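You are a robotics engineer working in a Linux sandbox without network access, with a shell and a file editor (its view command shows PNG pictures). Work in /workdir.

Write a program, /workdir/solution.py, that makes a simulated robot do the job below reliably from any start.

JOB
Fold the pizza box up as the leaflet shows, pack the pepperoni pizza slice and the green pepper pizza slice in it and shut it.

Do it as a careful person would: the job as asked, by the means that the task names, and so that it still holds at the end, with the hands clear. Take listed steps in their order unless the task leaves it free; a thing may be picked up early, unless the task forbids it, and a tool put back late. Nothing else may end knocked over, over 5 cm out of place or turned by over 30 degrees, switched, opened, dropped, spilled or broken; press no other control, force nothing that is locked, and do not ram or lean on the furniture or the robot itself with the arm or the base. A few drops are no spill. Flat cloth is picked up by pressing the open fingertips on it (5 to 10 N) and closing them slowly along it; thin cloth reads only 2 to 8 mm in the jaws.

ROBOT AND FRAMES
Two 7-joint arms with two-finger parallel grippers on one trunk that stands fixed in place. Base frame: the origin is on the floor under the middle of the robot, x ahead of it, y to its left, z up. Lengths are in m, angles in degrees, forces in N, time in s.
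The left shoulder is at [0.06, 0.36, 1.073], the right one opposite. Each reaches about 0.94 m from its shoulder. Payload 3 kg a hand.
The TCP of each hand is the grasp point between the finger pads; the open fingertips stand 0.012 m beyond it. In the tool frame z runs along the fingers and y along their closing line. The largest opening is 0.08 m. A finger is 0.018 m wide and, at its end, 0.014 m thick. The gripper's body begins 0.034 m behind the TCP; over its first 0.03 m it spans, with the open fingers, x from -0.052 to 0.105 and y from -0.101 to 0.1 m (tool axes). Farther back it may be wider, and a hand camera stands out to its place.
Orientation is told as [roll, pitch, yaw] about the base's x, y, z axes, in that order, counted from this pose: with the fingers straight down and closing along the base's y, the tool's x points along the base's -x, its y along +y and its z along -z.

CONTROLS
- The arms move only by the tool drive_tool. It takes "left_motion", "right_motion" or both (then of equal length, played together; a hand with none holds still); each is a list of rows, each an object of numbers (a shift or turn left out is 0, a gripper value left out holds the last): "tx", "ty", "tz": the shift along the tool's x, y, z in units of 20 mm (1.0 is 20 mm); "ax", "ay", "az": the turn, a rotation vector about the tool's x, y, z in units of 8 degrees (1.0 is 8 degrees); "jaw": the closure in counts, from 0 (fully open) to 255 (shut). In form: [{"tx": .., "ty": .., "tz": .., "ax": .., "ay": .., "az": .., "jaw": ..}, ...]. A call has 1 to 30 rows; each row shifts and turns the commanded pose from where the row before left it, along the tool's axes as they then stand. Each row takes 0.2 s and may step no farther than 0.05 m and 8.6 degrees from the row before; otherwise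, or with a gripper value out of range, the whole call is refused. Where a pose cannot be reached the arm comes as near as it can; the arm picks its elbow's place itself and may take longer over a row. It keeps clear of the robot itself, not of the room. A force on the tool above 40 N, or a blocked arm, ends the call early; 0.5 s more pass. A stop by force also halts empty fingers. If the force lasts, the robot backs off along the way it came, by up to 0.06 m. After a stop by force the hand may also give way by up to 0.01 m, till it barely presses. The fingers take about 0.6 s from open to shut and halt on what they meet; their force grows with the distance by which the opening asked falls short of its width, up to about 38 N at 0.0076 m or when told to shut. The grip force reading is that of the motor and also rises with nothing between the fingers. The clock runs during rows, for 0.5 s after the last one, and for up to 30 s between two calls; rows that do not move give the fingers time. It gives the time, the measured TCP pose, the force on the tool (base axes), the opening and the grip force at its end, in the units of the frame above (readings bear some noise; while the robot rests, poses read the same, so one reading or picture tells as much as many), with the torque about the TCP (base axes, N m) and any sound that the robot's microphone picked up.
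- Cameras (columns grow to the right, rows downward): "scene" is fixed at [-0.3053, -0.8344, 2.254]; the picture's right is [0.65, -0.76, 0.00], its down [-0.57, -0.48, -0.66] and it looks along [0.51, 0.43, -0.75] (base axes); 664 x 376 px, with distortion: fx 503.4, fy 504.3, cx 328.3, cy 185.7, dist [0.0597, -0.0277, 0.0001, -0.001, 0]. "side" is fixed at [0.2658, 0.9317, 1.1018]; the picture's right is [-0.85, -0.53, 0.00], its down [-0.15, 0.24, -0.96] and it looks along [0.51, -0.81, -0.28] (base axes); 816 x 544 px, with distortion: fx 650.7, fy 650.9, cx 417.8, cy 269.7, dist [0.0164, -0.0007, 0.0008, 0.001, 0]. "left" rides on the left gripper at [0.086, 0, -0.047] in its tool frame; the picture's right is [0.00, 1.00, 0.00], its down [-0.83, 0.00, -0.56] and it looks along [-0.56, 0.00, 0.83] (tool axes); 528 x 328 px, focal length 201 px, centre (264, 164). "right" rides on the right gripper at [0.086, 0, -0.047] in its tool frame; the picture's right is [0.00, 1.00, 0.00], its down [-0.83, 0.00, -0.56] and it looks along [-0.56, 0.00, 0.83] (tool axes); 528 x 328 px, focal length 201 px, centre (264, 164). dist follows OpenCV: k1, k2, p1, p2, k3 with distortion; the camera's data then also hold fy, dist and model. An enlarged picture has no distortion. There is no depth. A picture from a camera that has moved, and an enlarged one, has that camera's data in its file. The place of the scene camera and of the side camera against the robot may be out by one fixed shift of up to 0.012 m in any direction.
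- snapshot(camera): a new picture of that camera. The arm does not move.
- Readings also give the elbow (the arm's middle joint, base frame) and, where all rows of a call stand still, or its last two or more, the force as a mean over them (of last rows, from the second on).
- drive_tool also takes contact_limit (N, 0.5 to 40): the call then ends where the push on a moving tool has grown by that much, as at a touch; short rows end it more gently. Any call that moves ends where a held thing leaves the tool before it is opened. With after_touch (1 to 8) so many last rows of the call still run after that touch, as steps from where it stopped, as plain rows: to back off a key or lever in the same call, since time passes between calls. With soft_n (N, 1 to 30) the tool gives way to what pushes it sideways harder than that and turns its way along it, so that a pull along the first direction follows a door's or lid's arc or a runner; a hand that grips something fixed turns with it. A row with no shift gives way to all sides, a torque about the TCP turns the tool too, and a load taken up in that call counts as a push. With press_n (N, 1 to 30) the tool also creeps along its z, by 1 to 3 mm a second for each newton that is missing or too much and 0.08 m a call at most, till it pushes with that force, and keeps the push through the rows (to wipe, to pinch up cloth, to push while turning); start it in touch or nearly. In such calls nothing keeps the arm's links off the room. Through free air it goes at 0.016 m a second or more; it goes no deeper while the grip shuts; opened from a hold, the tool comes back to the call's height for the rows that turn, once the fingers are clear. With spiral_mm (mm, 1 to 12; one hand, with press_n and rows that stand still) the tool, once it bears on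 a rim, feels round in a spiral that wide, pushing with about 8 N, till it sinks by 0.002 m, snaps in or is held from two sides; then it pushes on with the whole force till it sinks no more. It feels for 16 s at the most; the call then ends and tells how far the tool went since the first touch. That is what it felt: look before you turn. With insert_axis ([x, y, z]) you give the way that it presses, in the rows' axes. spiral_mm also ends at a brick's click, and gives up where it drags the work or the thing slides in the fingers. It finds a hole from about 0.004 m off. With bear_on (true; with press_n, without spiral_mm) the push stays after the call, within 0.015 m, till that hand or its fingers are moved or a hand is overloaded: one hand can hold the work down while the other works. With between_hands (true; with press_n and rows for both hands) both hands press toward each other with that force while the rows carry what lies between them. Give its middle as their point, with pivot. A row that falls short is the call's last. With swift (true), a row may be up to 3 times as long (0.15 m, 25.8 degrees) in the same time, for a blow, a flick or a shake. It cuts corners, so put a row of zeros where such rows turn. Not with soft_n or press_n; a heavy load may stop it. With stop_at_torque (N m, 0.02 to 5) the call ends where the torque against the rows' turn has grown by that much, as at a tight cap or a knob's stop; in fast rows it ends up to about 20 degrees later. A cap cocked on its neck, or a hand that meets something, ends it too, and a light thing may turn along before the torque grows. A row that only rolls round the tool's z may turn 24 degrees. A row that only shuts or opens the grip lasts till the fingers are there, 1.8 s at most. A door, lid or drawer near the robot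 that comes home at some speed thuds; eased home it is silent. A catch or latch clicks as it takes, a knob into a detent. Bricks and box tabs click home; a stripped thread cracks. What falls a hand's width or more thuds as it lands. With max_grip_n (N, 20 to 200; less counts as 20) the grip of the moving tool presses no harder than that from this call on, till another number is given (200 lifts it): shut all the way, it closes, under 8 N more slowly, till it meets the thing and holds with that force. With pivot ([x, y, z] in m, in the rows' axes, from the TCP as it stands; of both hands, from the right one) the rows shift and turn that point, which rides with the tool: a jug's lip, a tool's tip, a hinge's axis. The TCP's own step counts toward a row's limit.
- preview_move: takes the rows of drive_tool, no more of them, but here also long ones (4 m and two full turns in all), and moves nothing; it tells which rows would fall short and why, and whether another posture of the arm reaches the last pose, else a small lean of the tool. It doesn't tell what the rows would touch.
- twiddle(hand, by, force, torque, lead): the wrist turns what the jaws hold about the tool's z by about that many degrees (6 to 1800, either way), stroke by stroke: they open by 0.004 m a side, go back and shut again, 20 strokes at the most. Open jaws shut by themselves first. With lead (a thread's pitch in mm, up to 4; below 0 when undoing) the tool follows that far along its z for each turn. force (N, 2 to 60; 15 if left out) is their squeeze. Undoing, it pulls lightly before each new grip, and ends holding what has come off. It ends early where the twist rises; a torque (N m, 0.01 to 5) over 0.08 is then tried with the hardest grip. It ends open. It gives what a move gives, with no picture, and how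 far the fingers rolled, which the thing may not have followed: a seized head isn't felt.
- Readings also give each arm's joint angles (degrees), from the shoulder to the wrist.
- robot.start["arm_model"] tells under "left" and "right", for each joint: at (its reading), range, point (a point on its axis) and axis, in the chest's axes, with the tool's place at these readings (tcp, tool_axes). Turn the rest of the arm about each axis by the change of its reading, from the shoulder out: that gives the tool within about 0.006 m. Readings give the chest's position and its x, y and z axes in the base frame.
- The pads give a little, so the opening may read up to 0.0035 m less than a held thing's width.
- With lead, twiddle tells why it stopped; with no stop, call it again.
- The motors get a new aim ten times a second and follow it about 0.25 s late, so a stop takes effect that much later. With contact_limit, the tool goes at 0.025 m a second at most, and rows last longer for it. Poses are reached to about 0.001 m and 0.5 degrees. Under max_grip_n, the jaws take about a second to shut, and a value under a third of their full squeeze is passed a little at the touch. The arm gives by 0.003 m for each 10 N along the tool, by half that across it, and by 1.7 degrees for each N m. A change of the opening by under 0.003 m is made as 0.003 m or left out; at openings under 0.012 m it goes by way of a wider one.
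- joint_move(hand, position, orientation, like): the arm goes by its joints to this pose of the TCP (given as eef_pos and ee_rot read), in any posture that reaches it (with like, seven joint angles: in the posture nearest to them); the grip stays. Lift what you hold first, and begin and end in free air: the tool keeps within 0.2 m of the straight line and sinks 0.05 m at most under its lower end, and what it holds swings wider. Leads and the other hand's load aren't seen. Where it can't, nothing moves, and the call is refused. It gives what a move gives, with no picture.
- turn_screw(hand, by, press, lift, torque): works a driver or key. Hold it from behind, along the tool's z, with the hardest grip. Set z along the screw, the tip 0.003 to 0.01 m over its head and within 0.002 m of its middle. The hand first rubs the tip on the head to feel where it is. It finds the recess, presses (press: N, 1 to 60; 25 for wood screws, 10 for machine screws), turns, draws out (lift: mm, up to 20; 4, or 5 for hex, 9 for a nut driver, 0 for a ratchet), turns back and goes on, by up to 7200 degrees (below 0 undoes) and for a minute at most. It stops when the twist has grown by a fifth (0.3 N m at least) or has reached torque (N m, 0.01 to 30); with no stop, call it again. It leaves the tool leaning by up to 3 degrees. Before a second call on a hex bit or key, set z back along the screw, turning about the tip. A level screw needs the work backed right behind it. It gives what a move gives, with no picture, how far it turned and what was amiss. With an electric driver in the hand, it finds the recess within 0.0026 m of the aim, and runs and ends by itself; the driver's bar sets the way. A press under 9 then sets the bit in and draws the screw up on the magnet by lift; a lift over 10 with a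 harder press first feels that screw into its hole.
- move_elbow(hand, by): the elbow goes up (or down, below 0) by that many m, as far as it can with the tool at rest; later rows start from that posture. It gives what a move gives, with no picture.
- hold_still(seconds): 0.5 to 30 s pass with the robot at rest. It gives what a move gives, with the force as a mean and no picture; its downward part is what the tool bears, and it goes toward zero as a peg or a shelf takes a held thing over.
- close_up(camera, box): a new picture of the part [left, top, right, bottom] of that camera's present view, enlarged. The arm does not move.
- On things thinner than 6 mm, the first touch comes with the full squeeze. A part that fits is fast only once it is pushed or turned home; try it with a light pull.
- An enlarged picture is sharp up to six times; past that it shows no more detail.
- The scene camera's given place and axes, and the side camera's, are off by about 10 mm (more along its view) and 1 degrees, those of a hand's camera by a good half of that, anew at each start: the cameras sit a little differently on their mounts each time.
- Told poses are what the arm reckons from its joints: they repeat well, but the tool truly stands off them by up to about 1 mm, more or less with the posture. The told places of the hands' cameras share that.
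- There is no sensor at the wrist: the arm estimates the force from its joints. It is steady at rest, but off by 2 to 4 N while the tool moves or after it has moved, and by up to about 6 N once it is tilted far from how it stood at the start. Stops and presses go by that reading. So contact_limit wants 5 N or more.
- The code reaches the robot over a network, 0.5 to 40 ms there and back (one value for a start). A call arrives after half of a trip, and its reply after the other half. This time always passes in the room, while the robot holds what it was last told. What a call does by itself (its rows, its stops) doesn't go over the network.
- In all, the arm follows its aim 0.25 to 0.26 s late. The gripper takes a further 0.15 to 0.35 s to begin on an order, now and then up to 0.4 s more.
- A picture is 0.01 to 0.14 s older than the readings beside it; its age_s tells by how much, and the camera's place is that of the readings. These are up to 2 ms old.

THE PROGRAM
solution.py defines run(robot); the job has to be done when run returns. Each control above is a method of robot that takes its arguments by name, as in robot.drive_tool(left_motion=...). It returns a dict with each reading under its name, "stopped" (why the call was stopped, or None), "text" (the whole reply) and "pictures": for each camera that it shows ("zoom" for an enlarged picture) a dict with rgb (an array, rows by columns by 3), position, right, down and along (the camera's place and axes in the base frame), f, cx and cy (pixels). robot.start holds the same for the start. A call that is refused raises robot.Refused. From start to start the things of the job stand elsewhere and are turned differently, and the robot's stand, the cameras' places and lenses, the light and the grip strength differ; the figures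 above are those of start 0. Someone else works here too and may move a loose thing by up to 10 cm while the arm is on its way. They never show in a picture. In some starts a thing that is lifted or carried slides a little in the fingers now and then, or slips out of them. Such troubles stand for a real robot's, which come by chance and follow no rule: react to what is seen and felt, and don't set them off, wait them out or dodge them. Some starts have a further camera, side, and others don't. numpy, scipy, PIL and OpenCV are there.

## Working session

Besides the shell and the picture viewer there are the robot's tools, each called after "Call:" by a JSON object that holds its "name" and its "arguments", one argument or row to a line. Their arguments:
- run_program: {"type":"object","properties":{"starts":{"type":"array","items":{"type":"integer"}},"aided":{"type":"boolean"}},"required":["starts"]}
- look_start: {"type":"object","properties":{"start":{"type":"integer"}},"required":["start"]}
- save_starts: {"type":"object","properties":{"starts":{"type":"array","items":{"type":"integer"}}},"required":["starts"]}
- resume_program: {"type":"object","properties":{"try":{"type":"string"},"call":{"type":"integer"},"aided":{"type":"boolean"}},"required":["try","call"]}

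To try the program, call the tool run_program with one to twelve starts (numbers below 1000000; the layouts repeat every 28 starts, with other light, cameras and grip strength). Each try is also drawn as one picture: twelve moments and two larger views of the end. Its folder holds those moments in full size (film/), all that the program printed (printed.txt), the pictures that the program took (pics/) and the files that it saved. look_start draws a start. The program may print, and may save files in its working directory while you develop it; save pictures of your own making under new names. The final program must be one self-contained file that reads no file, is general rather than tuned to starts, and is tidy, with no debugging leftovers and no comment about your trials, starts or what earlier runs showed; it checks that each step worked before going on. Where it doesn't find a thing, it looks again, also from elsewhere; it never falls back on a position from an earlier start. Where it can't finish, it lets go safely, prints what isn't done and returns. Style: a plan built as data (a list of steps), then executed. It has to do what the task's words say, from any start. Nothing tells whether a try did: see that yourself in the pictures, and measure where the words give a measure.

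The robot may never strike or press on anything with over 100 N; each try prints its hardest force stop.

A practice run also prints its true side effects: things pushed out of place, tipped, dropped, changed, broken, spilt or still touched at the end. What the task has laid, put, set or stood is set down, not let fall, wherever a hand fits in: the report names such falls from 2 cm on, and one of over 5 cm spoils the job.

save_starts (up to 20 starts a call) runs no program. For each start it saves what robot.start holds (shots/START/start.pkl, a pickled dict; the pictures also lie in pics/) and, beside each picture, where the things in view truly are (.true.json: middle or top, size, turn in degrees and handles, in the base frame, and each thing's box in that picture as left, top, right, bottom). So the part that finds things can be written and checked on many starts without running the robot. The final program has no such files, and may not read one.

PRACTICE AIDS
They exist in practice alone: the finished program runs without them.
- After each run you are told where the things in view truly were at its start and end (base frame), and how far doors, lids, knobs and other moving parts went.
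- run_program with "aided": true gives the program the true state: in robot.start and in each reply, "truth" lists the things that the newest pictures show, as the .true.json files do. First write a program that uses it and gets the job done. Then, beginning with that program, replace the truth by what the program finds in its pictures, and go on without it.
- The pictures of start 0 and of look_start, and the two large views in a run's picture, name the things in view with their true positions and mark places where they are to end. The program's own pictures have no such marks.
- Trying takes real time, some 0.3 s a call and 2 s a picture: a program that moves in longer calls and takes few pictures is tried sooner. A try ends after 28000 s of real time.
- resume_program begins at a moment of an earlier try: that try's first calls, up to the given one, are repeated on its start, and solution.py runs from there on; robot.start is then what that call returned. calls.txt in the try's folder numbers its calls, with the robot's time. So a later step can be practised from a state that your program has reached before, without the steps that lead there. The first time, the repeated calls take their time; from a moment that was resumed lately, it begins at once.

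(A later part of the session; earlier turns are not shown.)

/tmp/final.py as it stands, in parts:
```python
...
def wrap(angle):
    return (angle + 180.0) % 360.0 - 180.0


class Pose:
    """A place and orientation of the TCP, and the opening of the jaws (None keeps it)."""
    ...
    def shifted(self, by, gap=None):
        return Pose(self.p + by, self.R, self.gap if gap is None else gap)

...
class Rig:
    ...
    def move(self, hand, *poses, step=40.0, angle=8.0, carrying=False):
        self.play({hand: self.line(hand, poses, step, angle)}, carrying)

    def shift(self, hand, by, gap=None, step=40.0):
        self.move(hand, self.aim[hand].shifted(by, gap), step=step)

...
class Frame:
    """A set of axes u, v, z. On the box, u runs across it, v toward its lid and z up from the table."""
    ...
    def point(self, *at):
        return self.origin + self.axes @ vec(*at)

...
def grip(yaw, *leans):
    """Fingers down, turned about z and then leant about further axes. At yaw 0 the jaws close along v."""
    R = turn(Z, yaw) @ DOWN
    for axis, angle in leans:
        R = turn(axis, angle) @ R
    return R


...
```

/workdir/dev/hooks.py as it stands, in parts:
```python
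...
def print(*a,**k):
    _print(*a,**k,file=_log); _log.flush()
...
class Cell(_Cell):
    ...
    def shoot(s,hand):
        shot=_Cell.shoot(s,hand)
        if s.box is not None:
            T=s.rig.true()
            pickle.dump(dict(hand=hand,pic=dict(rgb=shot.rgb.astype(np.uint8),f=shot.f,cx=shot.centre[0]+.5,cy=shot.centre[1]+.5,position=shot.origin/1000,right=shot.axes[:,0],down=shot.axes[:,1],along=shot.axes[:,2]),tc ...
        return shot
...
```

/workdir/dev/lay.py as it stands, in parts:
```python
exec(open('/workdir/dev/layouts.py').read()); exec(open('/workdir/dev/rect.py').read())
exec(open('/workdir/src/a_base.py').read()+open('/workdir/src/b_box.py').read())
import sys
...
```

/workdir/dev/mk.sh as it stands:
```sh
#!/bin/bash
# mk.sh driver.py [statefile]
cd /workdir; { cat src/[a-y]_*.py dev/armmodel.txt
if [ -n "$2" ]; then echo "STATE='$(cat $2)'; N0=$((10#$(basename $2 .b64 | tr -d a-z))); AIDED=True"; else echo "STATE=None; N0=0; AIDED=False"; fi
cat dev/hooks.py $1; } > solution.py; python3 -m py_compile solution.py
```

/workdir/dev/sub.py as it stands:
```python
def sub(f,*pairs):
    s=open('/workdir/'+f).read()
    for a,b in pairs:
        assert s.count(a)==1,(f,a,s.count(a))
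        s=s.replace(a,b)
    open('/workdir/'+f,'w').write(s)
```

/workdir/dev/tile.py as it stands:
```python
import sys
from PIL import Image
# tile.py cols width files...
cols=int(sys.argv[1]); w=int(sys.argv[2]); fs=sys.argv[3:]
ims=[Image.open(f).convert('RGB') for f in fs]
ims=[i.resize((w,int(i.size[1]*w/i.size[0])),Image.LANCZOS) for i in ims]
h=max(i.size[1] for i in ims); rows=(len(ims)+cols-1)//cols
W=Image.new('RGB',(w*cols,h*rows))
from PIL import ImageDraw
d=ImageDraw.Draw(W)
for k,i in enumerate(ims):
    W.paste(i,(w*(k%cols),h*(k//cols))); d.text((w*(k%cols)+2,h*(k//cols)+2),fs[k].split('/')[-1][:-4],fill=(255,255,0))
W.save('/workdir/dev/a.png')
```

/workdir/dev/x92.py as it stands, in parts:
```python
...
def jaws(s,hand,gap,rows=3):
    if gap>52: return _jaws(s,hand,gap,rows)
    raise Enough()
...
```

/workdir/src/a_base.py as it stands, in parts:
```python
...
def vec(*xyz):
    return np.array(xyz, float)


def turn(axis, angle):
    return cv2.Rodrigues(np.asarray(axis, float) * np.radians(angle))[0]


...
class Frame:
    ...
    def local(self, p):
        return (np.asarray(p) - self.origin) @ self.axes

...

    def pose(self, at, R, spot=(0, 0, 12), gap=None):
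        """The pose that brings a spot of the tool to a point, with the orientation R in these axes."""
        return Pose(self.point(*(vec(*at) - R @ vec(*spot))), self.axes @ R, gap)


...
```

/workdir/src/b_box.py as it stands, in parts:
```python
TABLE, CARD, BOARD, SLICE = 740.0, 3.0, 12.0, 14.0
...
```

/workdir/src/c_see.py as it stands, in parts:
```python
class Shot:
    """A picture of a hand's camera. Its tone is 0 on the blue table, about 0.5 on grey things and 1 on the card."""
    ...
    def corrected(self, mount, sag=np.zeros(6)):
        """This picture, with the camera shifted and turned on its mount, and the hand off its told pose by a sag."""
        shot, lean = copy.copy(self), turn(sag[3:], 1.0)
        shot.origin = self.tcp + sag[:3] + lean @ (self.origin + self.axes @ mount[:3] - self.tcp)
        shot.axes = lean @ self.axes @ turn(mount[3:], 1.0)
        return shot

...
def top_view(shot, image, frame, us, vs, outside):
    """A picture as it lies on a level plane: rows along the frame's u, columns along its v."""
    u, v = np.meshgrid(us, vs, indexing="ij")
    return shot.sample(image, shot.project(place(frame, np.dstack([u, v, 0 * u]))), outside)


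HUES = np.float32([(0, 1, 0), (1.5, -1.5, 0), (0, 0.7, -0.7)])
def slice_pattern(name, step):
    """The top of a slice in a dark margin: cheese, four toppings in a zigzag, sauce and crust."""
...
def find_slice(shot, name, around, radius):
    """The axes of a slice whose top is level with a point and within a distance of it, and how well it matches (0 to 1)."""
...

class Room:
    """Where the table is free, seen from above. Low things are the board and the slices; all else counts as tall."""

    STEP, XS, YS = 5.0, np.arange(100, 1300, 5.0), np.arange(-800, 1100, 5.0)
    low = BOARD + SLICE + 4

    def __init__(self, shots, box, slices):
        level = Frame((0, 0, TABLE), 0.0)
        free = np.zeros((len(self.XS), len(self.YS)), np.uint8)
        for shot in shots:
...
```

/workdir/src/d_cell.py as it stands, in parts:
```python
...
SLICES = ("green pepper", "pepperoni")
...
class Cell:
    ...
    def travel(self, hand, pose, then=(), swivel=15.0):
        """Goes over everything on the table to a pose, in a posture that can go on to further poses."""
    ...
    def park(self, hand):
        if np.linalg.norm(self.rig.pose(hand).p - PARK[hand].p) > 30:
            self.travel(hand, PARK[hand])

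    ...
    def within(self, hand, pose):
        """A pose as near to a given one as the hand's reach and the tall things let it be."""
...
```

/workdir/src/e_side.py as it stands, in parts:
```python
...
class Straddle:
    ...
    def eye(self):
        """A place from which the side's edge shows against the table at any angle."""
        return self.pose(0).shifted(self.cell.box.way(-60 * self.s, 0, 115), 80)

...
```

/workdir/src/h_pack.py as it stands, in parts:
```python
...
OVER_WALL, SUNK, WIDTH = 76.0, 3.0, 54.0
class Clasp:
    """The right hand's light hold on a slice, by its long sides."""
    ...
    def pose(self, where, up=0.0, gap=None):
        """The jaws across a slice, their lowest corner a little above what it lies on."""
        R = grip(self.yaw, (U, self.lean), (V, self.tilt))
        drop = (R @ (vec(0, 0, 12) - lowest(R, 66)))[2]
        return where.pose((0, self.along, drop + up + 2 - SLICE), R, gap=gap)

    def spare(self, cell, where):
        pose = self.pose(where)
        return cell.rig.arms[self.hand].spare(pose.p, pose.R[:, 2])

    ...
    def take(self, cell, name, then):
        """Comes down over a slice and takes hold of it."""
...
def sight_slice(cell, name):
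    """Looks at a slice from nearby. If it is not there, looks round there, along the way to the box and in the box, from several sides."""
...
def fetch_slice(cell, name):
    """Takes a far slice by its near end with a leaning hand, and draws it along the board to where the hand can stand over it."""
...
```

```bash
cd /workdir; grep "^STATE" runs/112_start1018/log.txt | tail -5; cat > dev/x98.py <<'EOF'
VERBOSE=0
def run(robot):
    cell=Cell(robot); rig=cell.rig; cell.park('left')
    for name,u,v,yaw in (('pepperoni',-70,45,10),('green pepper',-100,-40,-25)):
        for _ in range(3):
            where = sight_slice(cell, name)
            if Clasp(90).spare(cell, where) > 5: break
            fetch_slice(cell, name)
        clasp=Clasp(min((-90, 90), key=lambda yaw: abs(wrap(where.yaw + yaw - 40))))
        goal=Frame(cell.box.point(u,v,CARD+SLICE),cell.box.yaw-clasp.yaw+yaw)
        clasp.take(cell,name,goal)
        aim=rig.aim['right']; up,over=(clasp.pose(each, TABLE + OVER_WALL + SLICE - each.origin[2]) for each in (where, goal))
        rig.move('right',aim.shifted(8*Z),up,over,step=25); rig.jaws('right',70,4); cell.hold=None; cell.packed[name]=where
        rig.shift('right',60*Z)
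        for spot,height,swing in ((goal.origin,155,0),(goal.origin,200,0),(cell.box.origin,240,0),((where.origin+cell.box.origin)/2,290,35)):
            y = np.degrees(np.arctan2(*(spot - rig.arms['right'].points[1])[1::-1]))
            cell.travel('right', cell.within('right', Pose((*spot[:2], TABLE + height), grip(y + swing), 80)))
            cell.shoot('right'); print(rig.n,rig.T[name+' pizza slice'])
EOF
dev/mk.sh dev/x98.py runs/104_start1018/state394.b64
```

```text
STATE 373 bend the lid's left wing
STATE 399 pack one slice
STATE 424 pack the other slice
STATE 465 swing the lid over with its wings inside
STATE 486 shut the lid with its flap inside
```

Call:
{"name": "resume_program", "arguments": {
  "try": "104_start1018",
  "call": 394,
  "aided": true
}}

```text
start 1018: the program ran to its end; ended at 924 s after 86 calls; force stops 1, the hardest at 40 N; side effects: pepperoni pizza slice was let fall 4 cm into its place; picture: runs/115_start1018/film.png
truly, at the start (base frame, m): pizza box middle [0.714, 0.094, 0.741], turned 1.0 degrees; pepperoni pizza slice middle [0.701, -0.192, 0.761], turned -93.0 degrees; pizza box inside top [0.714, 0.095, 0.743], turned 1.0 degrees; green pepper pizza slice middle [0.86, -0.208, 0.761], turned -98.0 degrees; pizza box left back ear middle [0.597, 0.213, 0.741], turned to 0.0 degrees (shut 90.0, open 0.0); pizza box left side middle [0.598, 0.093, 0.741], turned to 0.0 degrees (shut 90.0, open 0.0); pizza box back wall middle [0.713, 0.215, 0.741], turned to -0.0 degrees (shut 90.0, open 0.0); pizza box left lid wing middle [0.606, 0.332, 0.741], turned to 0.0 degrees (shut 90.0, open 0.0); pizza box lid middle [0.712, 0.33, 0.741], turned to 0.0 degrees (shut 90.0, open 0.0); pizza box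 left front ear middle [0.599, -0.03, 0.741], turned to -0.0 degrees (shut 90.0, open 0.0); pizza box front wall middle [0.715, -0.027, 0.741], turned to -0.0 degrees (shut 90.0, open 0.0); pizza box right back ear middle [0.828, 0.215, 0.741], turned to 0.0 degrees (shut 90.0, open 0.0); pizza box right side middle [0.829, 0.095, 0.741], turned to 0.0 degrees (shut 90.0, open 0.0); pizza box wall top middle [0.715, -0.054, 0.741], turned to -0.0 degrees (shut 90.0, open 0.0); pizza box inner wall middle [0.715, -0.081, 0.741], turned to 0.0 degrees (shut 90.0, open 0.0); serving board middle [0.78, -0.2, 0.746], turned -96.0 degrees
truly, at the end (base frame, m): pizza box middle [0.628, 0.091, 0.741], turned 86.0 degrees; pepperoni pizza slice middle [0.577, 0.038, 0.783], turned 2.0 degrees; pizza box inside top [0.627, 0.091, 0.743], turned 86.0 degrees; green pepper pizza slice middle [0.811, -0.208, 0.761], turned -97.0 degrees; pizza box left front ear middle [0.717, 0.022, 0.766], turned to 89.6 degrees (shut 90.0, open 0.0); pizza box wall top middle [0.722, 0.084, 0.79], turned to 78.5 degrees (shut 90.0, open 0.0); pizza box left side middle [0.622, 0.0, 0.766], turned to 89.8 degrees (shut 90.0, open 0.0); pizza box inner wall middle [0.718, 0.085, 0.767], turned to 100.5 degrees (shut 90.0, open 0.0); pizza box front wall middle [0.725, 0.084, 0.766], turned to 89.5 degrees (shut 90.0, open 0.0); serving board middle [0.78, -0.2, 0.746], turned -96.0 degrees; pizza box right front ear middle [0.726, 0.147, 0.766], turned to 89.6 degrees (shut 90.0, open 0.0); pizza box left back ear middle [0.528, 0.033, 0.766], turned to 84.9 degrees (shut 90.0, open 0.0); pizza box right side middle [0.635, 0.183, 0.766], turned to 88.6 degrees (shut 90.0, open 0.0); box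 leaflet middle [0.993, 0.109, 0.873], turned -91.0 degrees; pizza box back wall middle [0.512, 0.1, 0.755], turned to 32.9 degrees (shut 90.0, open 0.0); pizza box left lid wing middle [0.404, 0.001, 0.818], turned to 0.3 degrees (shut 90.0, open 0.0)
truly, parts that move: pizza box left back ear turns from 90 (shut) to 0 (open) degrees: 0 at the start, -4.9 to 143.8 on the way, 84.9 at the end; pizza box left side turns from 90 (shut) to 0 (open) degrees: 0 at the start, 0 to 137.3 on the way, 89.8 at the end; pizza box back wall turns from 90 (shut) to 0 (open) degrees: -0 at the start, -0.5 to 90.5 on the way, 32.9 at the end; pizza box left lid wing turns from 90 (shut) to 0 (open) degrees: 0 at the start, 0 to 0.3 on the way, 0.3 at the end; pizza box lid turns from 90 (shut) to 0 (open) degrees: 0 at the start, -1.7 to 3.5 on the way, -0.8 at the end; pizza box left front ear turns from 90 (shut) to 0 (open) degrees: -0 at the start, -5 to 148 on the way, 89.6 at the end; pizza box front wall turns from 90 (shut) to 0 (open) degrees: -0 at the start, -0.1 to 90.7 on the way, 89.5 at the end; pizza box right back ear turns from 90 (shut) to 0 (open) degrees: 0 at the start, -8 to 143 on the way, 83.8 at the end
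```

```bash
cd /workdir; d=$(ls -d runs/* | tail -1); cut -c1-220 $d/log.txt; ls $d/pics | tail -20
```

```text
SLICE pepperoni [ 701.  -190.6  766. ] -93.00000000000001 0.85 err [-1.4 -0.1  5.   0. ]
SLICE pepperoni [ 700.9 -191.6  766. ] -93.00000000000001 0.81 err [-0.4 -0.1  5.   0. ]
416 {'name': 'pepperoni pizza slice', 'centre': [0.577, 0.038, 0.783], 'size': [0.054, 0.13, 0.018], 'yaw': 2.0, 'tilt': 28, 'foot_top_z': [0.743, 0.822], 'n': 416}
420 {'name': 'pepperoni pizza slice', 'centre': [0.577, 0.038, 0.783], 'size': [0.054, 0.13, 0.018], 'yaw': 2.0, 'tilt': 28, 'foot_top_z': [0.743, 0.822], 'n': 420}
423 {'name': 'pepperoni pizza slice', 'centre': [0.577, 0.038, 0.783], 'size': [0.054, 0.13, 0.018], 'yaw': 2.0, 'tilt': 28, 'foot_top_z': [0.743, 0.822], 'n': 423}
425 {'name': 'pepperoni pizza slice', 'centre': [0.577, 0.038, 0.783], 'size': [0.054, 0.13, 0.018], 'yaw': 2.0, 'tilt': 28, 'foot_top_z': [0.743, 0.822], 'n': 425}
SLICE green pepper [ 860.6 -206.8  766. ] -97.50000000000001 0.69 err [-1.3  0.5  5.   0.5]
FETCH {'yaw': np.float64(-90.0), 'along': np.float64(-25.0), 'lean': np.float64(10.0), 'tilt': 0, 'name': None, 'rest': None} 40.15265607767765 [ 807.1 -207.7  766. ] 37.09323028434494
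SLICE green pepper [ 857.2 -206.4  766. ] -97.50000000000001 0.66 err [-1.2 -3.   5.   0.5]
SLICE green pepper [ 811.2 -206.6  766. ] -97.50000000000001 0.69 err [-1.3 -1.   5.  -0.5]
SLICE green pepper [ 812.1 -207.7  766. ] -97.50000000000001 0.64 err [-0.3  0.   5.  -0.5]
471 {'name': 'green pepper pizza slice', 'centre': [0.811, -0.208, 0.761], 'size': [0.054, 0.13, 0.018], 'yaw': -97.0, 'tilt': 0, 'foot_top_z': [0.752, 0.77], 'n': 471}
475 {'name': 'green pepper pizza slice', 'centre': [0.811, -0.208, 0.761], 'size': [0.054, 0.13, 0.018], 'yaw': -97.0, 'tilt': 0, 'foot_top_z': [0.752, 0.77], 'n': 475}
478 {'name': 'green pepper pizza slice', 'centre': [0.811, -0.208, 0.761], 'size': [0.054, 0.13, 0.018], 'yaw': -97.0, 'tilt': 0, 'foot_top_z': [0.752, 0.77], 'n': 478}
480 {'name': 'green pepper pizza slice', 'centre': [0.811, -0.208, 0.761], 'size': [0.054, 0.13, 0.018], 'yaw': -97.0, 'tilt': 0, 'foot_top_z': [0.752, 0.77], 'n': 480}
475_right.json
475_right.png
477_right.json
477_right.png
480_right.json
480_right.png
484_right.json
484_right.png
501_right.json
501_right.png
505_right.json
505_right.png
524_right.json
524_right.png
529_right.json
529_right.png
532_right.json
532_right.png
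534_right.json
534_right.png
```

```bash
cd /workdir; d=runs/115_start1018; ls $d/pics/*.png | tail -14 | tr '\n' ' '; sed -n 450,472p $d/calls.txt | tr '\n' ';'; python3 dev/tile.py 2 1100 $(ls $d/pics/*.png | tail -12 | head -4)
```

```text
runs/115_start1018/pics/449_right.png runs/115_start1018/pics/453_right.png runs/115_start1018/pics/468_right.png runs/115_start1018/pics/472_right.png runs/115_start1018/pics/475_right.png runs/115_start1018/pics/477_right.png runs/115_start1018/pics/480_right.png runs/115_start1018/pics/484_right.png runs/115_start1018/pics/501_right.png runs/115_start1018/pics/505_right.png runs/115_start1018/pics/524_right.png runs/115_start1018/pics/529_right.png runs/115_start1018/pics/532_right.png runs/115_start1018/pics/534_right.png 450 886.7 s joint_move;451 888.9 s drive_tool;452 888.9 s snapshot;453 890.3 s drive_tool;454 891.7 s drive_tool;455 892.4 s drive_tool;456 893.3 s drive_tool;457 894.8 s drive_tool;458 896.9 s drive_tool;459 898.4 s hold_still;460 899.4 s hold_still;461 900.5 s hold_still;462 902.0 s drive_tool;463 904.0 s drive_tool;464 905.5 s hold_still;465 908.8 s drive_tool;466 910.4 s drive_tool;467 911.3 s drive_tool;468 912.6 s drive_tool;469 913.9 s joint_move;470 915.4 s drive_tool;471 915.5 s snapshot;472 916.7 s drive_tool;
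```

View /workdir/dev/a.png

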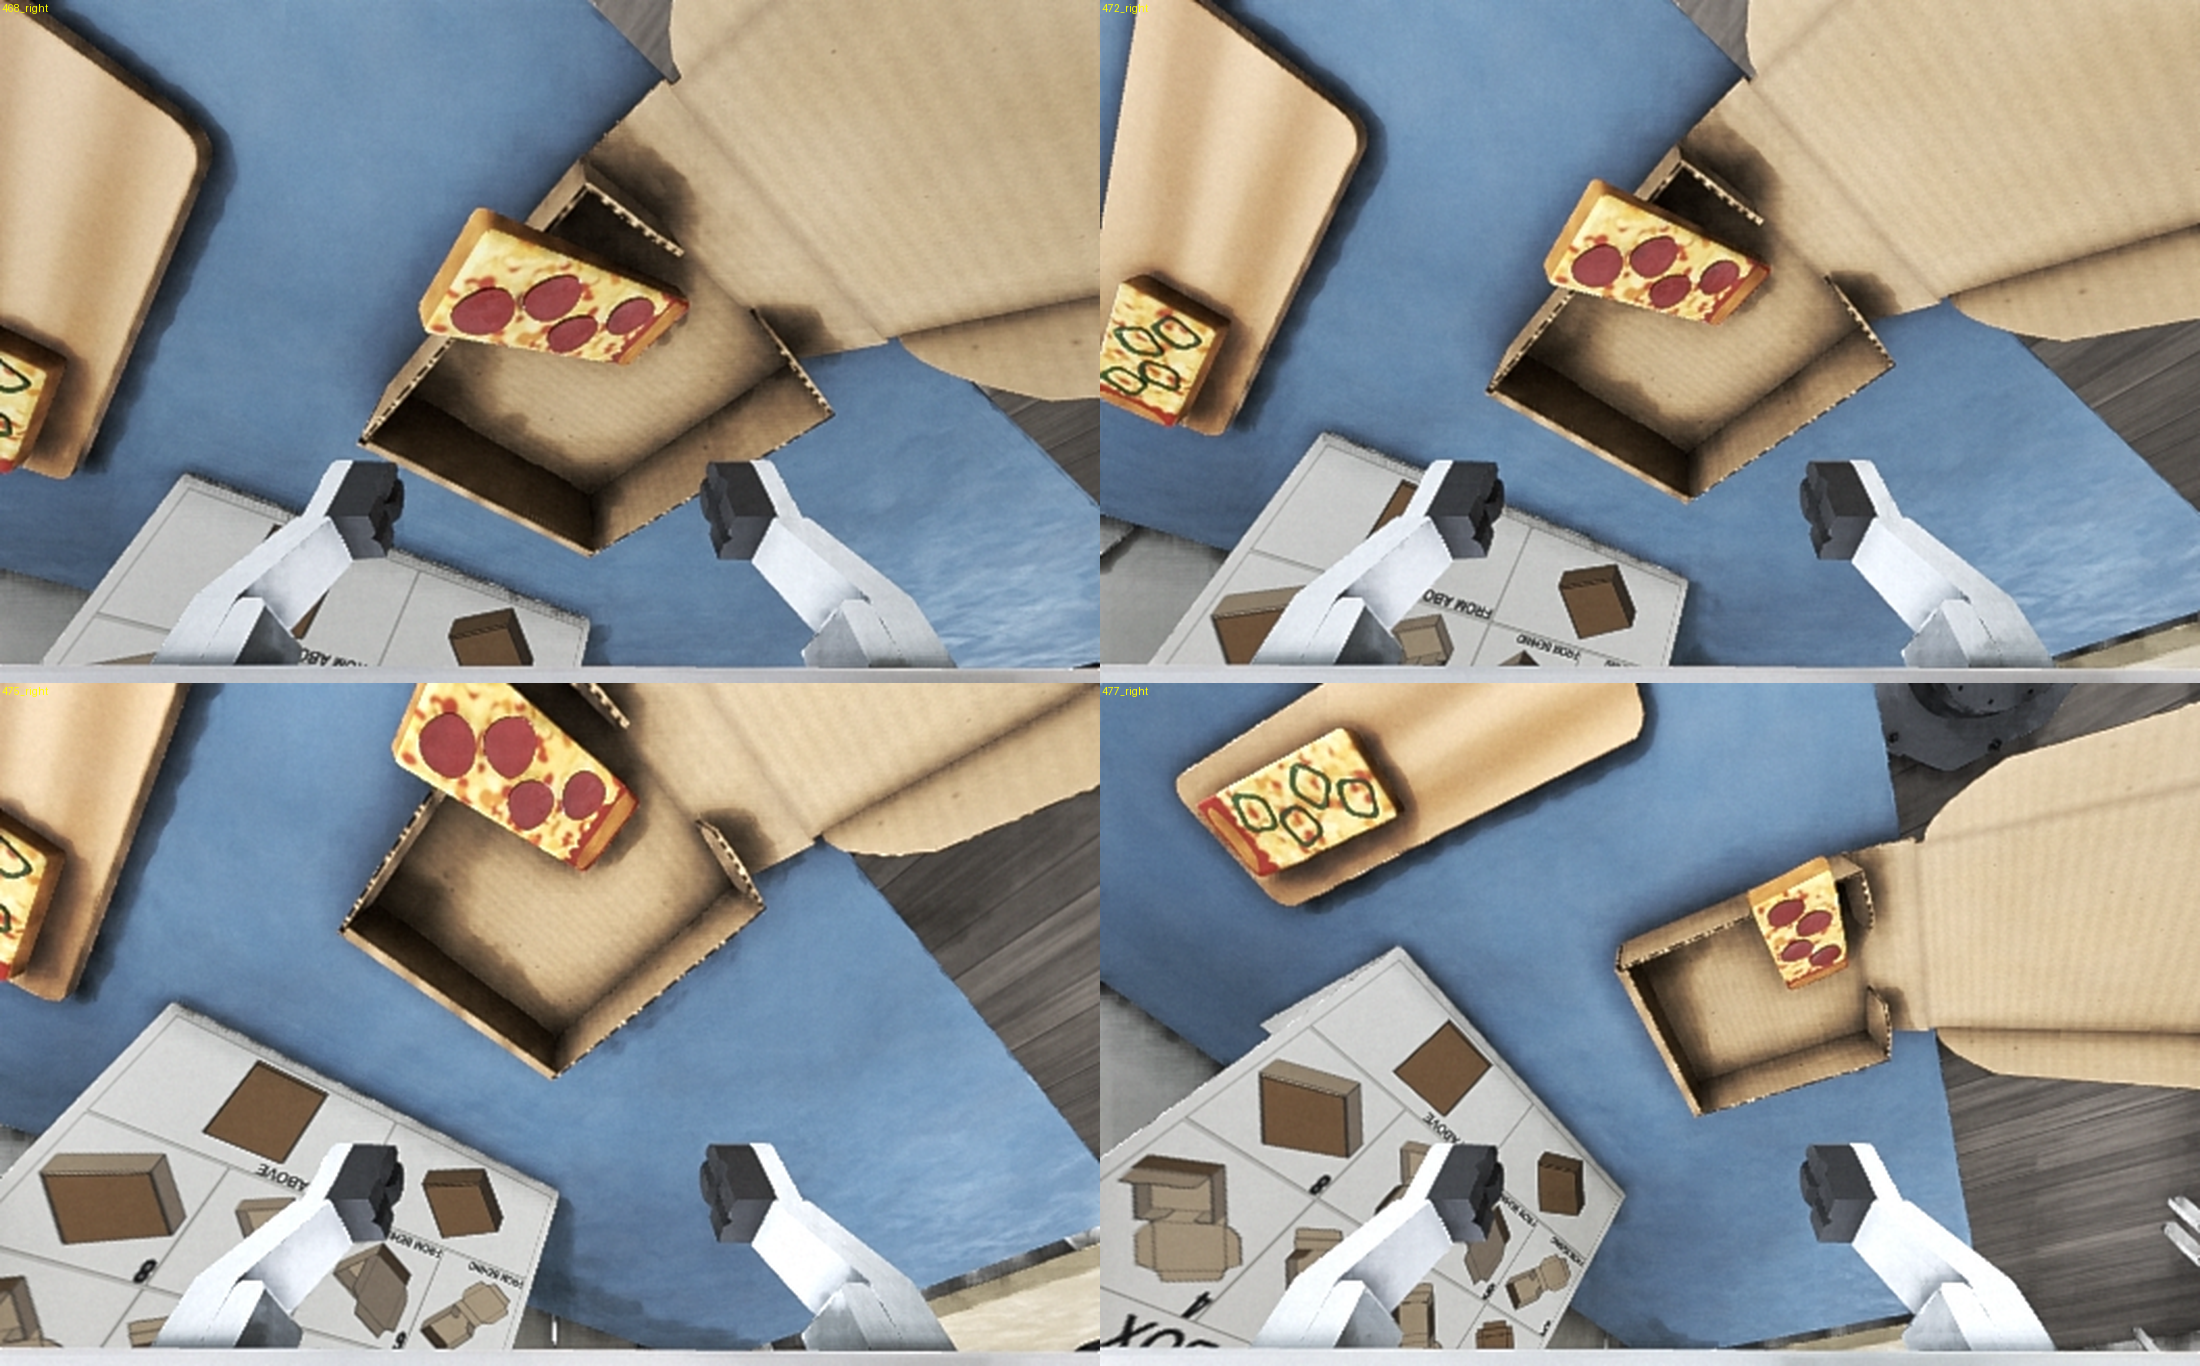

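```bash
cd /workdir; cat dev/p4.py | head -30; python3 - <<'EOF'
exec(open('/workdir/dev/sub.py').read())
sub('src/c_see.py',('''class Room:
''','''def find_fallen(shot, name, around, radius):
    """The same for a slice that may lie at any height in the box or on its walls, and aslant."""
    image = cv2.transform(shot.rgb, HUES)

    def misfit(x, frame, step):
        pattern = cv2.transform(slice_pattern(name, step), HUES)
        us, vs = (np.arange(-(n // 2) * 2, n // 2 * 2 + 1) * step / 2 for n in pattern.shape[:2])
        view = cv2.GaussianBlur(top_view(shot, image, frame.nudged(x - 100), us, vs, 0), (0, 0), 1.5)[::2, ::2]
        margin = round(7 / step)
        return np.concatenate([unit(view[part]) - unit(pattern[part]) for part in (np.s_[:], np.s_[margin:-margin, margin:-4 * margin])]) / 2

    def refined(frame, step):
        fit = least_squares(misfit, np.full(6, 100.0), args=(frame, step), diff_step=0.002 * step, x_scale=1.0, max_nfev=25, ftol=1e-3)
        return frame.nudged(fit.x - 100), 1 - 2 * fit.cost

    guesses = [find_slice(shot, name, vec(*around[:2], TABLE + height), radius)[0] for height in (25, 45, 65)]
    starts = [guess.nudged(vec(0, 0, 0, pitch, 0, 0)) for guess in guesses for pitch in (-25, 0, 25)]
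    return refined(max((refined(start, 4.0) for start in starts), key=lambda each: each[1])[0], 1.5)


def unit(image):
    varied = (image - image.mean(axis=(0, 1))).ravel()
    return varied / (np.linalg.norm(varied) + 1e-6)


class Room:
'''))
sub('src/a_base.py',('''    def pose(self, at, R, spot=(0, 0, 12), gap=None):''','''    def nudged(self, by):
        """These axes, shifted along themselves and turned by a rotation vector."""
        return Frame(self.point(*by[:3]), self.axes @ turn(by[3:], 1.0))

    def pose(self, at, R, spot=(0, 0, 12), gap=None):'''))
EOF
cat > dev/q10.py <<'EOF'
import glob,pickle,sys,time
exec(''.join(open(f).read() for f in sorted(glob.glob('/workdir/src/[a-h]_*.py'))))
np.set_printoptions(suppress=True,linewidth=220,precision=1)
def load(f):
    d=pickle.load(open(f,'rb')); return Shot(d['hand'],d['pic'],d['tcp']).corrected(d['mount']),d
def test(f,name,radius=60):
    shot,d=load(f); t=d['T'].get(name+' pizza slice')
    if not t or t['n']!=d['n']: return
    c=1000*np.array(t['centre']); t0=time.time()
    lv=max((find_slice(shot,name,vec(c[0]+10,c[1]-10,TABLE+l+SLICE),radius) for l in (BOARD,0,CARD)),key=lambda e:e[1])
    fr,sc=find_fallen(shot,name,c+(10,-10,0),radius)
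    print(f[-28:],name[:5],'dist %3.0f level %.2f free %.2f'%(np.linalg.norm(shot.origin-c),lv[1],sc),'err',fr.local(c)+(0,0,5),'yaw %.1f'%wrap(fr.yaw-t['yaw']),'tilt %.0f/%d'%(np.degrees(np.arccos(fr.axes[2,2])),t['tilt']),np.degrees(np.arcsin(fr.axes[2,:2])),'%.1fs'%(time.time()-t0))
EOF
python3 - <<'EOF'
exec(open('/workdir/dev/q10.py').read())
for f in sorted(glob.glob('/workdir/runs/115_start1018/shot*.pkl')):
    for name in SLICES: test(f,name)
EOF
```

```text
import os; os.makedirs('/tmp/o',exist_ok=True); os.chdir('/tmp/o')
import glob
exec(''.join(open(f).read() for f in sorted(glob.glob('/workdir/src/[a-y]_*.py')))+open('/workdir/dev/armmodel.txt').read()+'STATE=None;N0=0;AIDED=False\n'+open('/workdir/dev/hooks.py').read())
print=_print
d=pickle.load(open('/workdir/shots/1/start.pkl','rb'))
class _R: start=d
rig=Rig(_R)
src=open('/workdir/dev/offl.py').read()
exec(src[src.index('def clear2'):])
ns/115_start1018/shot398.pkl green dist 320 level 0.68 free 0.70 err [ 0.5  6.4 -5.3] yaw 0.5 tilt 2/0 [-0.7 -1.4] 3.5s
ns/115_start1018/shot398.pkl peppe dist 217 level 0.85 free 0.89 err [ 0.8  2.2 -3.4] yaw 0.3 tilt 1/0 [-0.1 -1. ] 3.1s
ns/115_start1018/shot402.pkl green dist 286 level 0.68 free 0.71 err [ 0.4  5.9 -4.4] yaw 0.5 tilt 1/0 [-0.5 -1. ] 2.7s
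ns/115_start1018/shot402.pkl peppe dist 164 level 0.81 free 0.87 err [ 0.4  1.7 -3.1] yaw 0.3 tilt 1/0 [ 0.3 -0.7] 3.0s
ns/115_start1018/shot416.pkl green dist 444 level 0.21 free 0.31 err [-97.5   8.3  37.5] yaw 175.4 tilt 62/0 [47.5 29.1] 3.1s
ns/115_start1018/shot416.pkl peppe dist 199 level 0.51 free 0.80 err [ 1.1 -0.9 -2.1] yaw 0.5 tilt 27/28 [ -1.7 -27. ] 3.3s
ns/115_start1018/shot420.pkl green dist 466 level 0.65 free 0.68 err [ 2.5  4.1 -2.7] yaw 0.3 tilt 1/0 [-0.7 -0.9] 2.8s
ns/115_start1018/shot420.pkl peppe dist 239 level 0.55 free 0.82 err [ 1.  -2.  -1.5] yaw 0.4 tilt 27/28 [ -2.1 -26.8] 3.1s
ns/115_start1018/shot423.pkl green dist 479 level 0.17 free 0.30 err [ 48.9  16.4 -60.4] yaw -79.4 tilt 52/0 [42.2 24.8] 3.2s
ns/115_start1018/shot423.pkl peppe dist 257 level 0.62 free 0.75 err [-0.3 -5.9  7. ] yaw 0.6 tilt 26/28 [ -6.4 -24.7] 2.8s
ns/115_start1018/shot425.pkl green dist 413 level 0.71 free 0.74 err [ 1.  -1.2  2.5] yaw 0.3 tilt 0/0 [-0.3  0.1] 3.2s
ns/115_start1018/shot425.pkl peppe dist 352 level 0.37 free 0.75 err [ -2.  -24.6  -7. ] yaw 179.8 tilt 29/28 [ 4.4 29. ] 3.0s
ns/115_start1018/shot428.pkl green dist 233 level 0.70 free 0.73 err [ 0.4  1.8 -2.9] yaw 0.4 tilt 1/0 [-0.2 -0.9] 3.1s
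ns/115_start1018/shot428.pkl peppe dist 353 level 0.20 free 0.50 err [36.2 87.4 18.7] yaw 68.3 tilt 29/28 [ 17.7 -21.6] 2.3s
ns/115_start1018/shot432.pkl green dist 159 level 0.66 free 0.71 err [ 0.5  2.3 -2.2] yaw 0.2 tilt 2/0 [ 2.2 -0.3] 2.6s
ns/115_start1018/shot432.pkl peppe dist 438 level 0.22 free 0.50 err [  83.    41.1 -109. ] yaw -158.3 tilt 39/28 [ 22.9 -29.1] 2.6s
ns/115_start1018/shot448.pkl green dist 217 level 0.69 free 0.73 err [ 0.9  1.3 -1.7] yaw -0.3 tilt 1/0 [-0.4 -0.5] 2.9s
ns/115_start1018/shot448.pkl peppe dist 345 level 0.20 free 0.50 err [75.7 79.  17.5] yaw 76.0 tilt 25/28 [  0. -25.] 2.9s
ns/115_start1018/shot452.pkl green dist 165 level 0.64 free 0.68 err [ 0.5  0.2 -0.1] yaw -0.3 tilt 1/0 [-0.5  0.3] 3.4s
ns/115_start1018/shot452.pkl peppe dist 295 level 0.00 free 0.50 err [52.4 66.4 55.8] yaw -6.5 tilt 25/28 [  0. -25.] 1.7s
ns/115_start1018/shot471.pkl green dist 338 level 0.68 free 0.71 err [ 0.3 -1.6 -0. ] yaw -0.1 tilt 0/0 [-0.1  0.1] 3.3s
ns/115_start1018/shot471.pkl peppe dist 196 level 0.42 free 0.78 err [ 1.5  2.1 -4.6] yaw 0.2 tilt 28/28 [ -3.  -27.7] 2.9s
ns/115_start1018/shot475.pkl green dist 365 level 0.70 free 0.74 err [ 1.5  0.8 -1.2] yaw -0.1 tilt 1/0 [-0.9 -0.4] 3.1s
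ns/115_start1018/shot475.pkl peppe dist 236 level 0.46 free 0.80 err [ 1.8  2.2 -4.8] yaw 0.2 tilt 28/28 [ -3.2 -27.8] 2.7s
ns/115_start1018/shot478.pkl green dist 450 level 0.20 free 0.50 err [-21.4 -21.5 -53.6] yaw -145.4 tilt 22/0 [ -5.7 -21.6] 3.0s
ns/115_start1018/shot478.pkl peppe dist 258 level 0.63 free 0.77 err [-0.2 -5.6  6.5] yaw 0.8 tilt 26/28 [ -5.2 -25. ] 2.6s
ns/115_start1018/shot480.pkl green dist 364 level 0.62 free 0.63 err [-0.8 -6.5 26.1] yaw -0.7 tilt 11/0 [4.  9.9] 3.6s
ns/115_start1018/shot480.pkl peppe dist 365 level 0.39 free 0.79 err [-0.4  8.3 -8.7] yaw 0.5 tilt 28/28 [ -3.3 -28.2] 2.9s
```

```bash
cd /workdir; python3 - <<'EOF'
exec(open('/workdir/dev/sub.py').read())
s=open('src/c_see.py').read()
a=s.index('def find_fallen('); b=s.index('class Room:')
s=s[:a]+'''def find_fallen(shot, name, around, radius):
    """The same for a slice that may lie aslant, or on a wall of the box."""
    image = cv2.transform(shot.rgb, HUES)

    def features(picture, step):
        margin = round(7 / step)
        parts = [(part - part.mean(axis=(0, 1))).ravel() for part in (picture, picture[margin:-margin, margin:-4 * margin])]
        return np.concatenate([part / (np.linalg.norm(part) + 1) for part in parts]) / np.sqrt(2)

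    def refined(frame, step):
        pattern = cv2.transform(slice_pattern(name, step), HUES)
        us, vs = (np.arange(1 - n, n) * step / 2 for n in pattern.shape[:2])

        def seen(by):
            return features(cv2.GaussianBlur(top_view(shot, image, frame.nudged(by), us, vs, 0), (0, 0), 1.5)[::2, ::2], step)

        def slopes(by):
            return np.transpose([seen(by + each) - seen(by - each) for each in np.eye(6) / 2])

        wanted = features(pattern, step)
        by = least_squares(lambda by: seen(by) - wanted, np.zeros(6), slopes, x_scale=8.0, max_nfev=25, ftol=1e-3).x
        return frame.nudged(by), float(seen(by) @ wanted)

    guesses = [find_slice(shot, name, vec(*around[:2], TABLE + height), radius)[0] for height in (25, 45, 65)]
    rough = best_of(refined(guess.nudged(vec(0, 0, 0, pitch, 0, 0)), 4.0) for guess in guesses for pitch in (-25, 0, 25))[0]
    return best_of(refined(each, 1.5) for each in (rough, rough.nudged(vec(0, -19, 0, 0, 0, 180))))


def best_of(finds):
    return max(finds, key=lambda each: each[1])


'''+s[b:]
open('src/c_see.py','w').write(s)
EOF
python3 - <<'EOF'
exec(open('/workdir/dev/q10.py').read())
for f in sorted(glob.glob('/workdir/runs/115_start1018/shot*.pkl')):
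    test(f,'pepperoni')
print('cross')
for f in sorted(glob.glob('/workdir/runs/115_start1018/shot*.pkl')):
    shot,d=load(f); c=1000*np.array(d['T']['pepperoni pizza slice']['centre']); g=1000*np.array(d['T']['green pepper pizza slice']['centre'])
    print('%.2f %.2f'%(find_fallen(shot,'green pepper',c,30)[1],find_fallen(shot,'pepperoni',g,30)[1]),end='; ')
EOF
```

```text
ns/115_start1018/shot398.pkl peppe dist 217 level 0.85 free 0.89 err [ 0.8  2.2 -3.5] yaw 0.2 tilt 1/0 [ 0.4 -1. ] 2.2s
ns/115_start1018/shot402.pkl peppe dist 164 level 0.81 free 0.87 err [ 0.4  1.6 -2.9] yaw 0.2 tilt 1/0 [ 0.6 -0.6] 2.5s
ns/115_start1018/shot416.pkl peppe dist 199 level 0.51 free 0.80 err [ 2.6  1.5 -4.1] yaw -0.3 tilt 28/28 [ -1.8 -28.1] 2.2s
ns/115_start1018/shot420.pkl peppe dist 239 level 0.55 free 0.82 err [ 2.5  0.7 -4. ] yaw -0.4 tilt 28/28 [ -2.3 -27.9] 2.1s
ns/115_start1018/shot423.pkl peppe dist 257 level 0.62 free 0.76 err [ 0.9 -3.5  2. ] yaw -0.1 tilt 28/28 [ -6.1 -26.8] 2.3s
ns/115_start1018/shot425.pkl peppe dist 352 level 0.37 free 0.81 err [ 2.2 -0.7 -3.3] yaw 0.1 tilt 28/28 [ -3.6 -27.5] 2.2s
ns/115_start1018/shot428.pkl peppe dist 353 level 0.20 free 0.24 err [ 103.  -250.2  -94. ] yaw 95.7 tilt 92/28 [37.9 52. ] 2.7s
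ns/115_start1018/shot432.pkl peppe dist 438 level 0.22 free 0.25 err [ 56.6 -10.1  42.1] yaw 150.2 tilt 12/28 [-9.8  7.2] 2.1s
ns/115_start1018/shot448.pkl peppe dist 345 level 0.20 free 0.24 err [ 114.7 -224.9  -93. ] yaw 102.7 tilt 82/28 [35.  53.9] 2.5s
ns/115_start1018/shot452.pkl peppe dist 295 level 0.00 free 0.00 err [52.4 66.4 55.8] yaw -6.5 tilt 25/28 [  0. -25.] 1.6s
ns/115_start1018/shot471.pkl peppe dist 196 level 0.42 free 0.78 err [ 1.6  1.7 -4.3] yaw 0.2 tilt 28/28 [ -2.7 -27.7] 2.2s
ns/115_start1018/shot475.pkl peppe dist 236 level 0.46 free 0.80 err [ 1.8  2.  -4.6] yaw 0.2 tilt 28/28 [ -2.9 -27.8] 2.4s
ns/115_start1018/shot478.pkl peppe dist 258 level 0.63 free 0.78 err [ 1.  -2.8  1.1] yaw -0.2 tilt 28/28 [ -5.5 -27.2] 2.3s
ns/115_start1018/shot480.pkl peppe dist 365 level 0.39 free 0.80 err [ 1.4  1.4 -4.5] yaw 0.2 tilt 28/28 [ -3.6 -27.6] 2.1s
cross
0.25 0.33; 0.28 0.28; 0.24 0.25; 0.24 0.35; 0.30 0.25; 0.24 0.31; 0.00 0.32; 0.15 0.36; 0.00 0.31; 0.00 0.39; 0.23 0.44; 0.22 0.42; 0.29 0.25; 0.33 0.36; 
```

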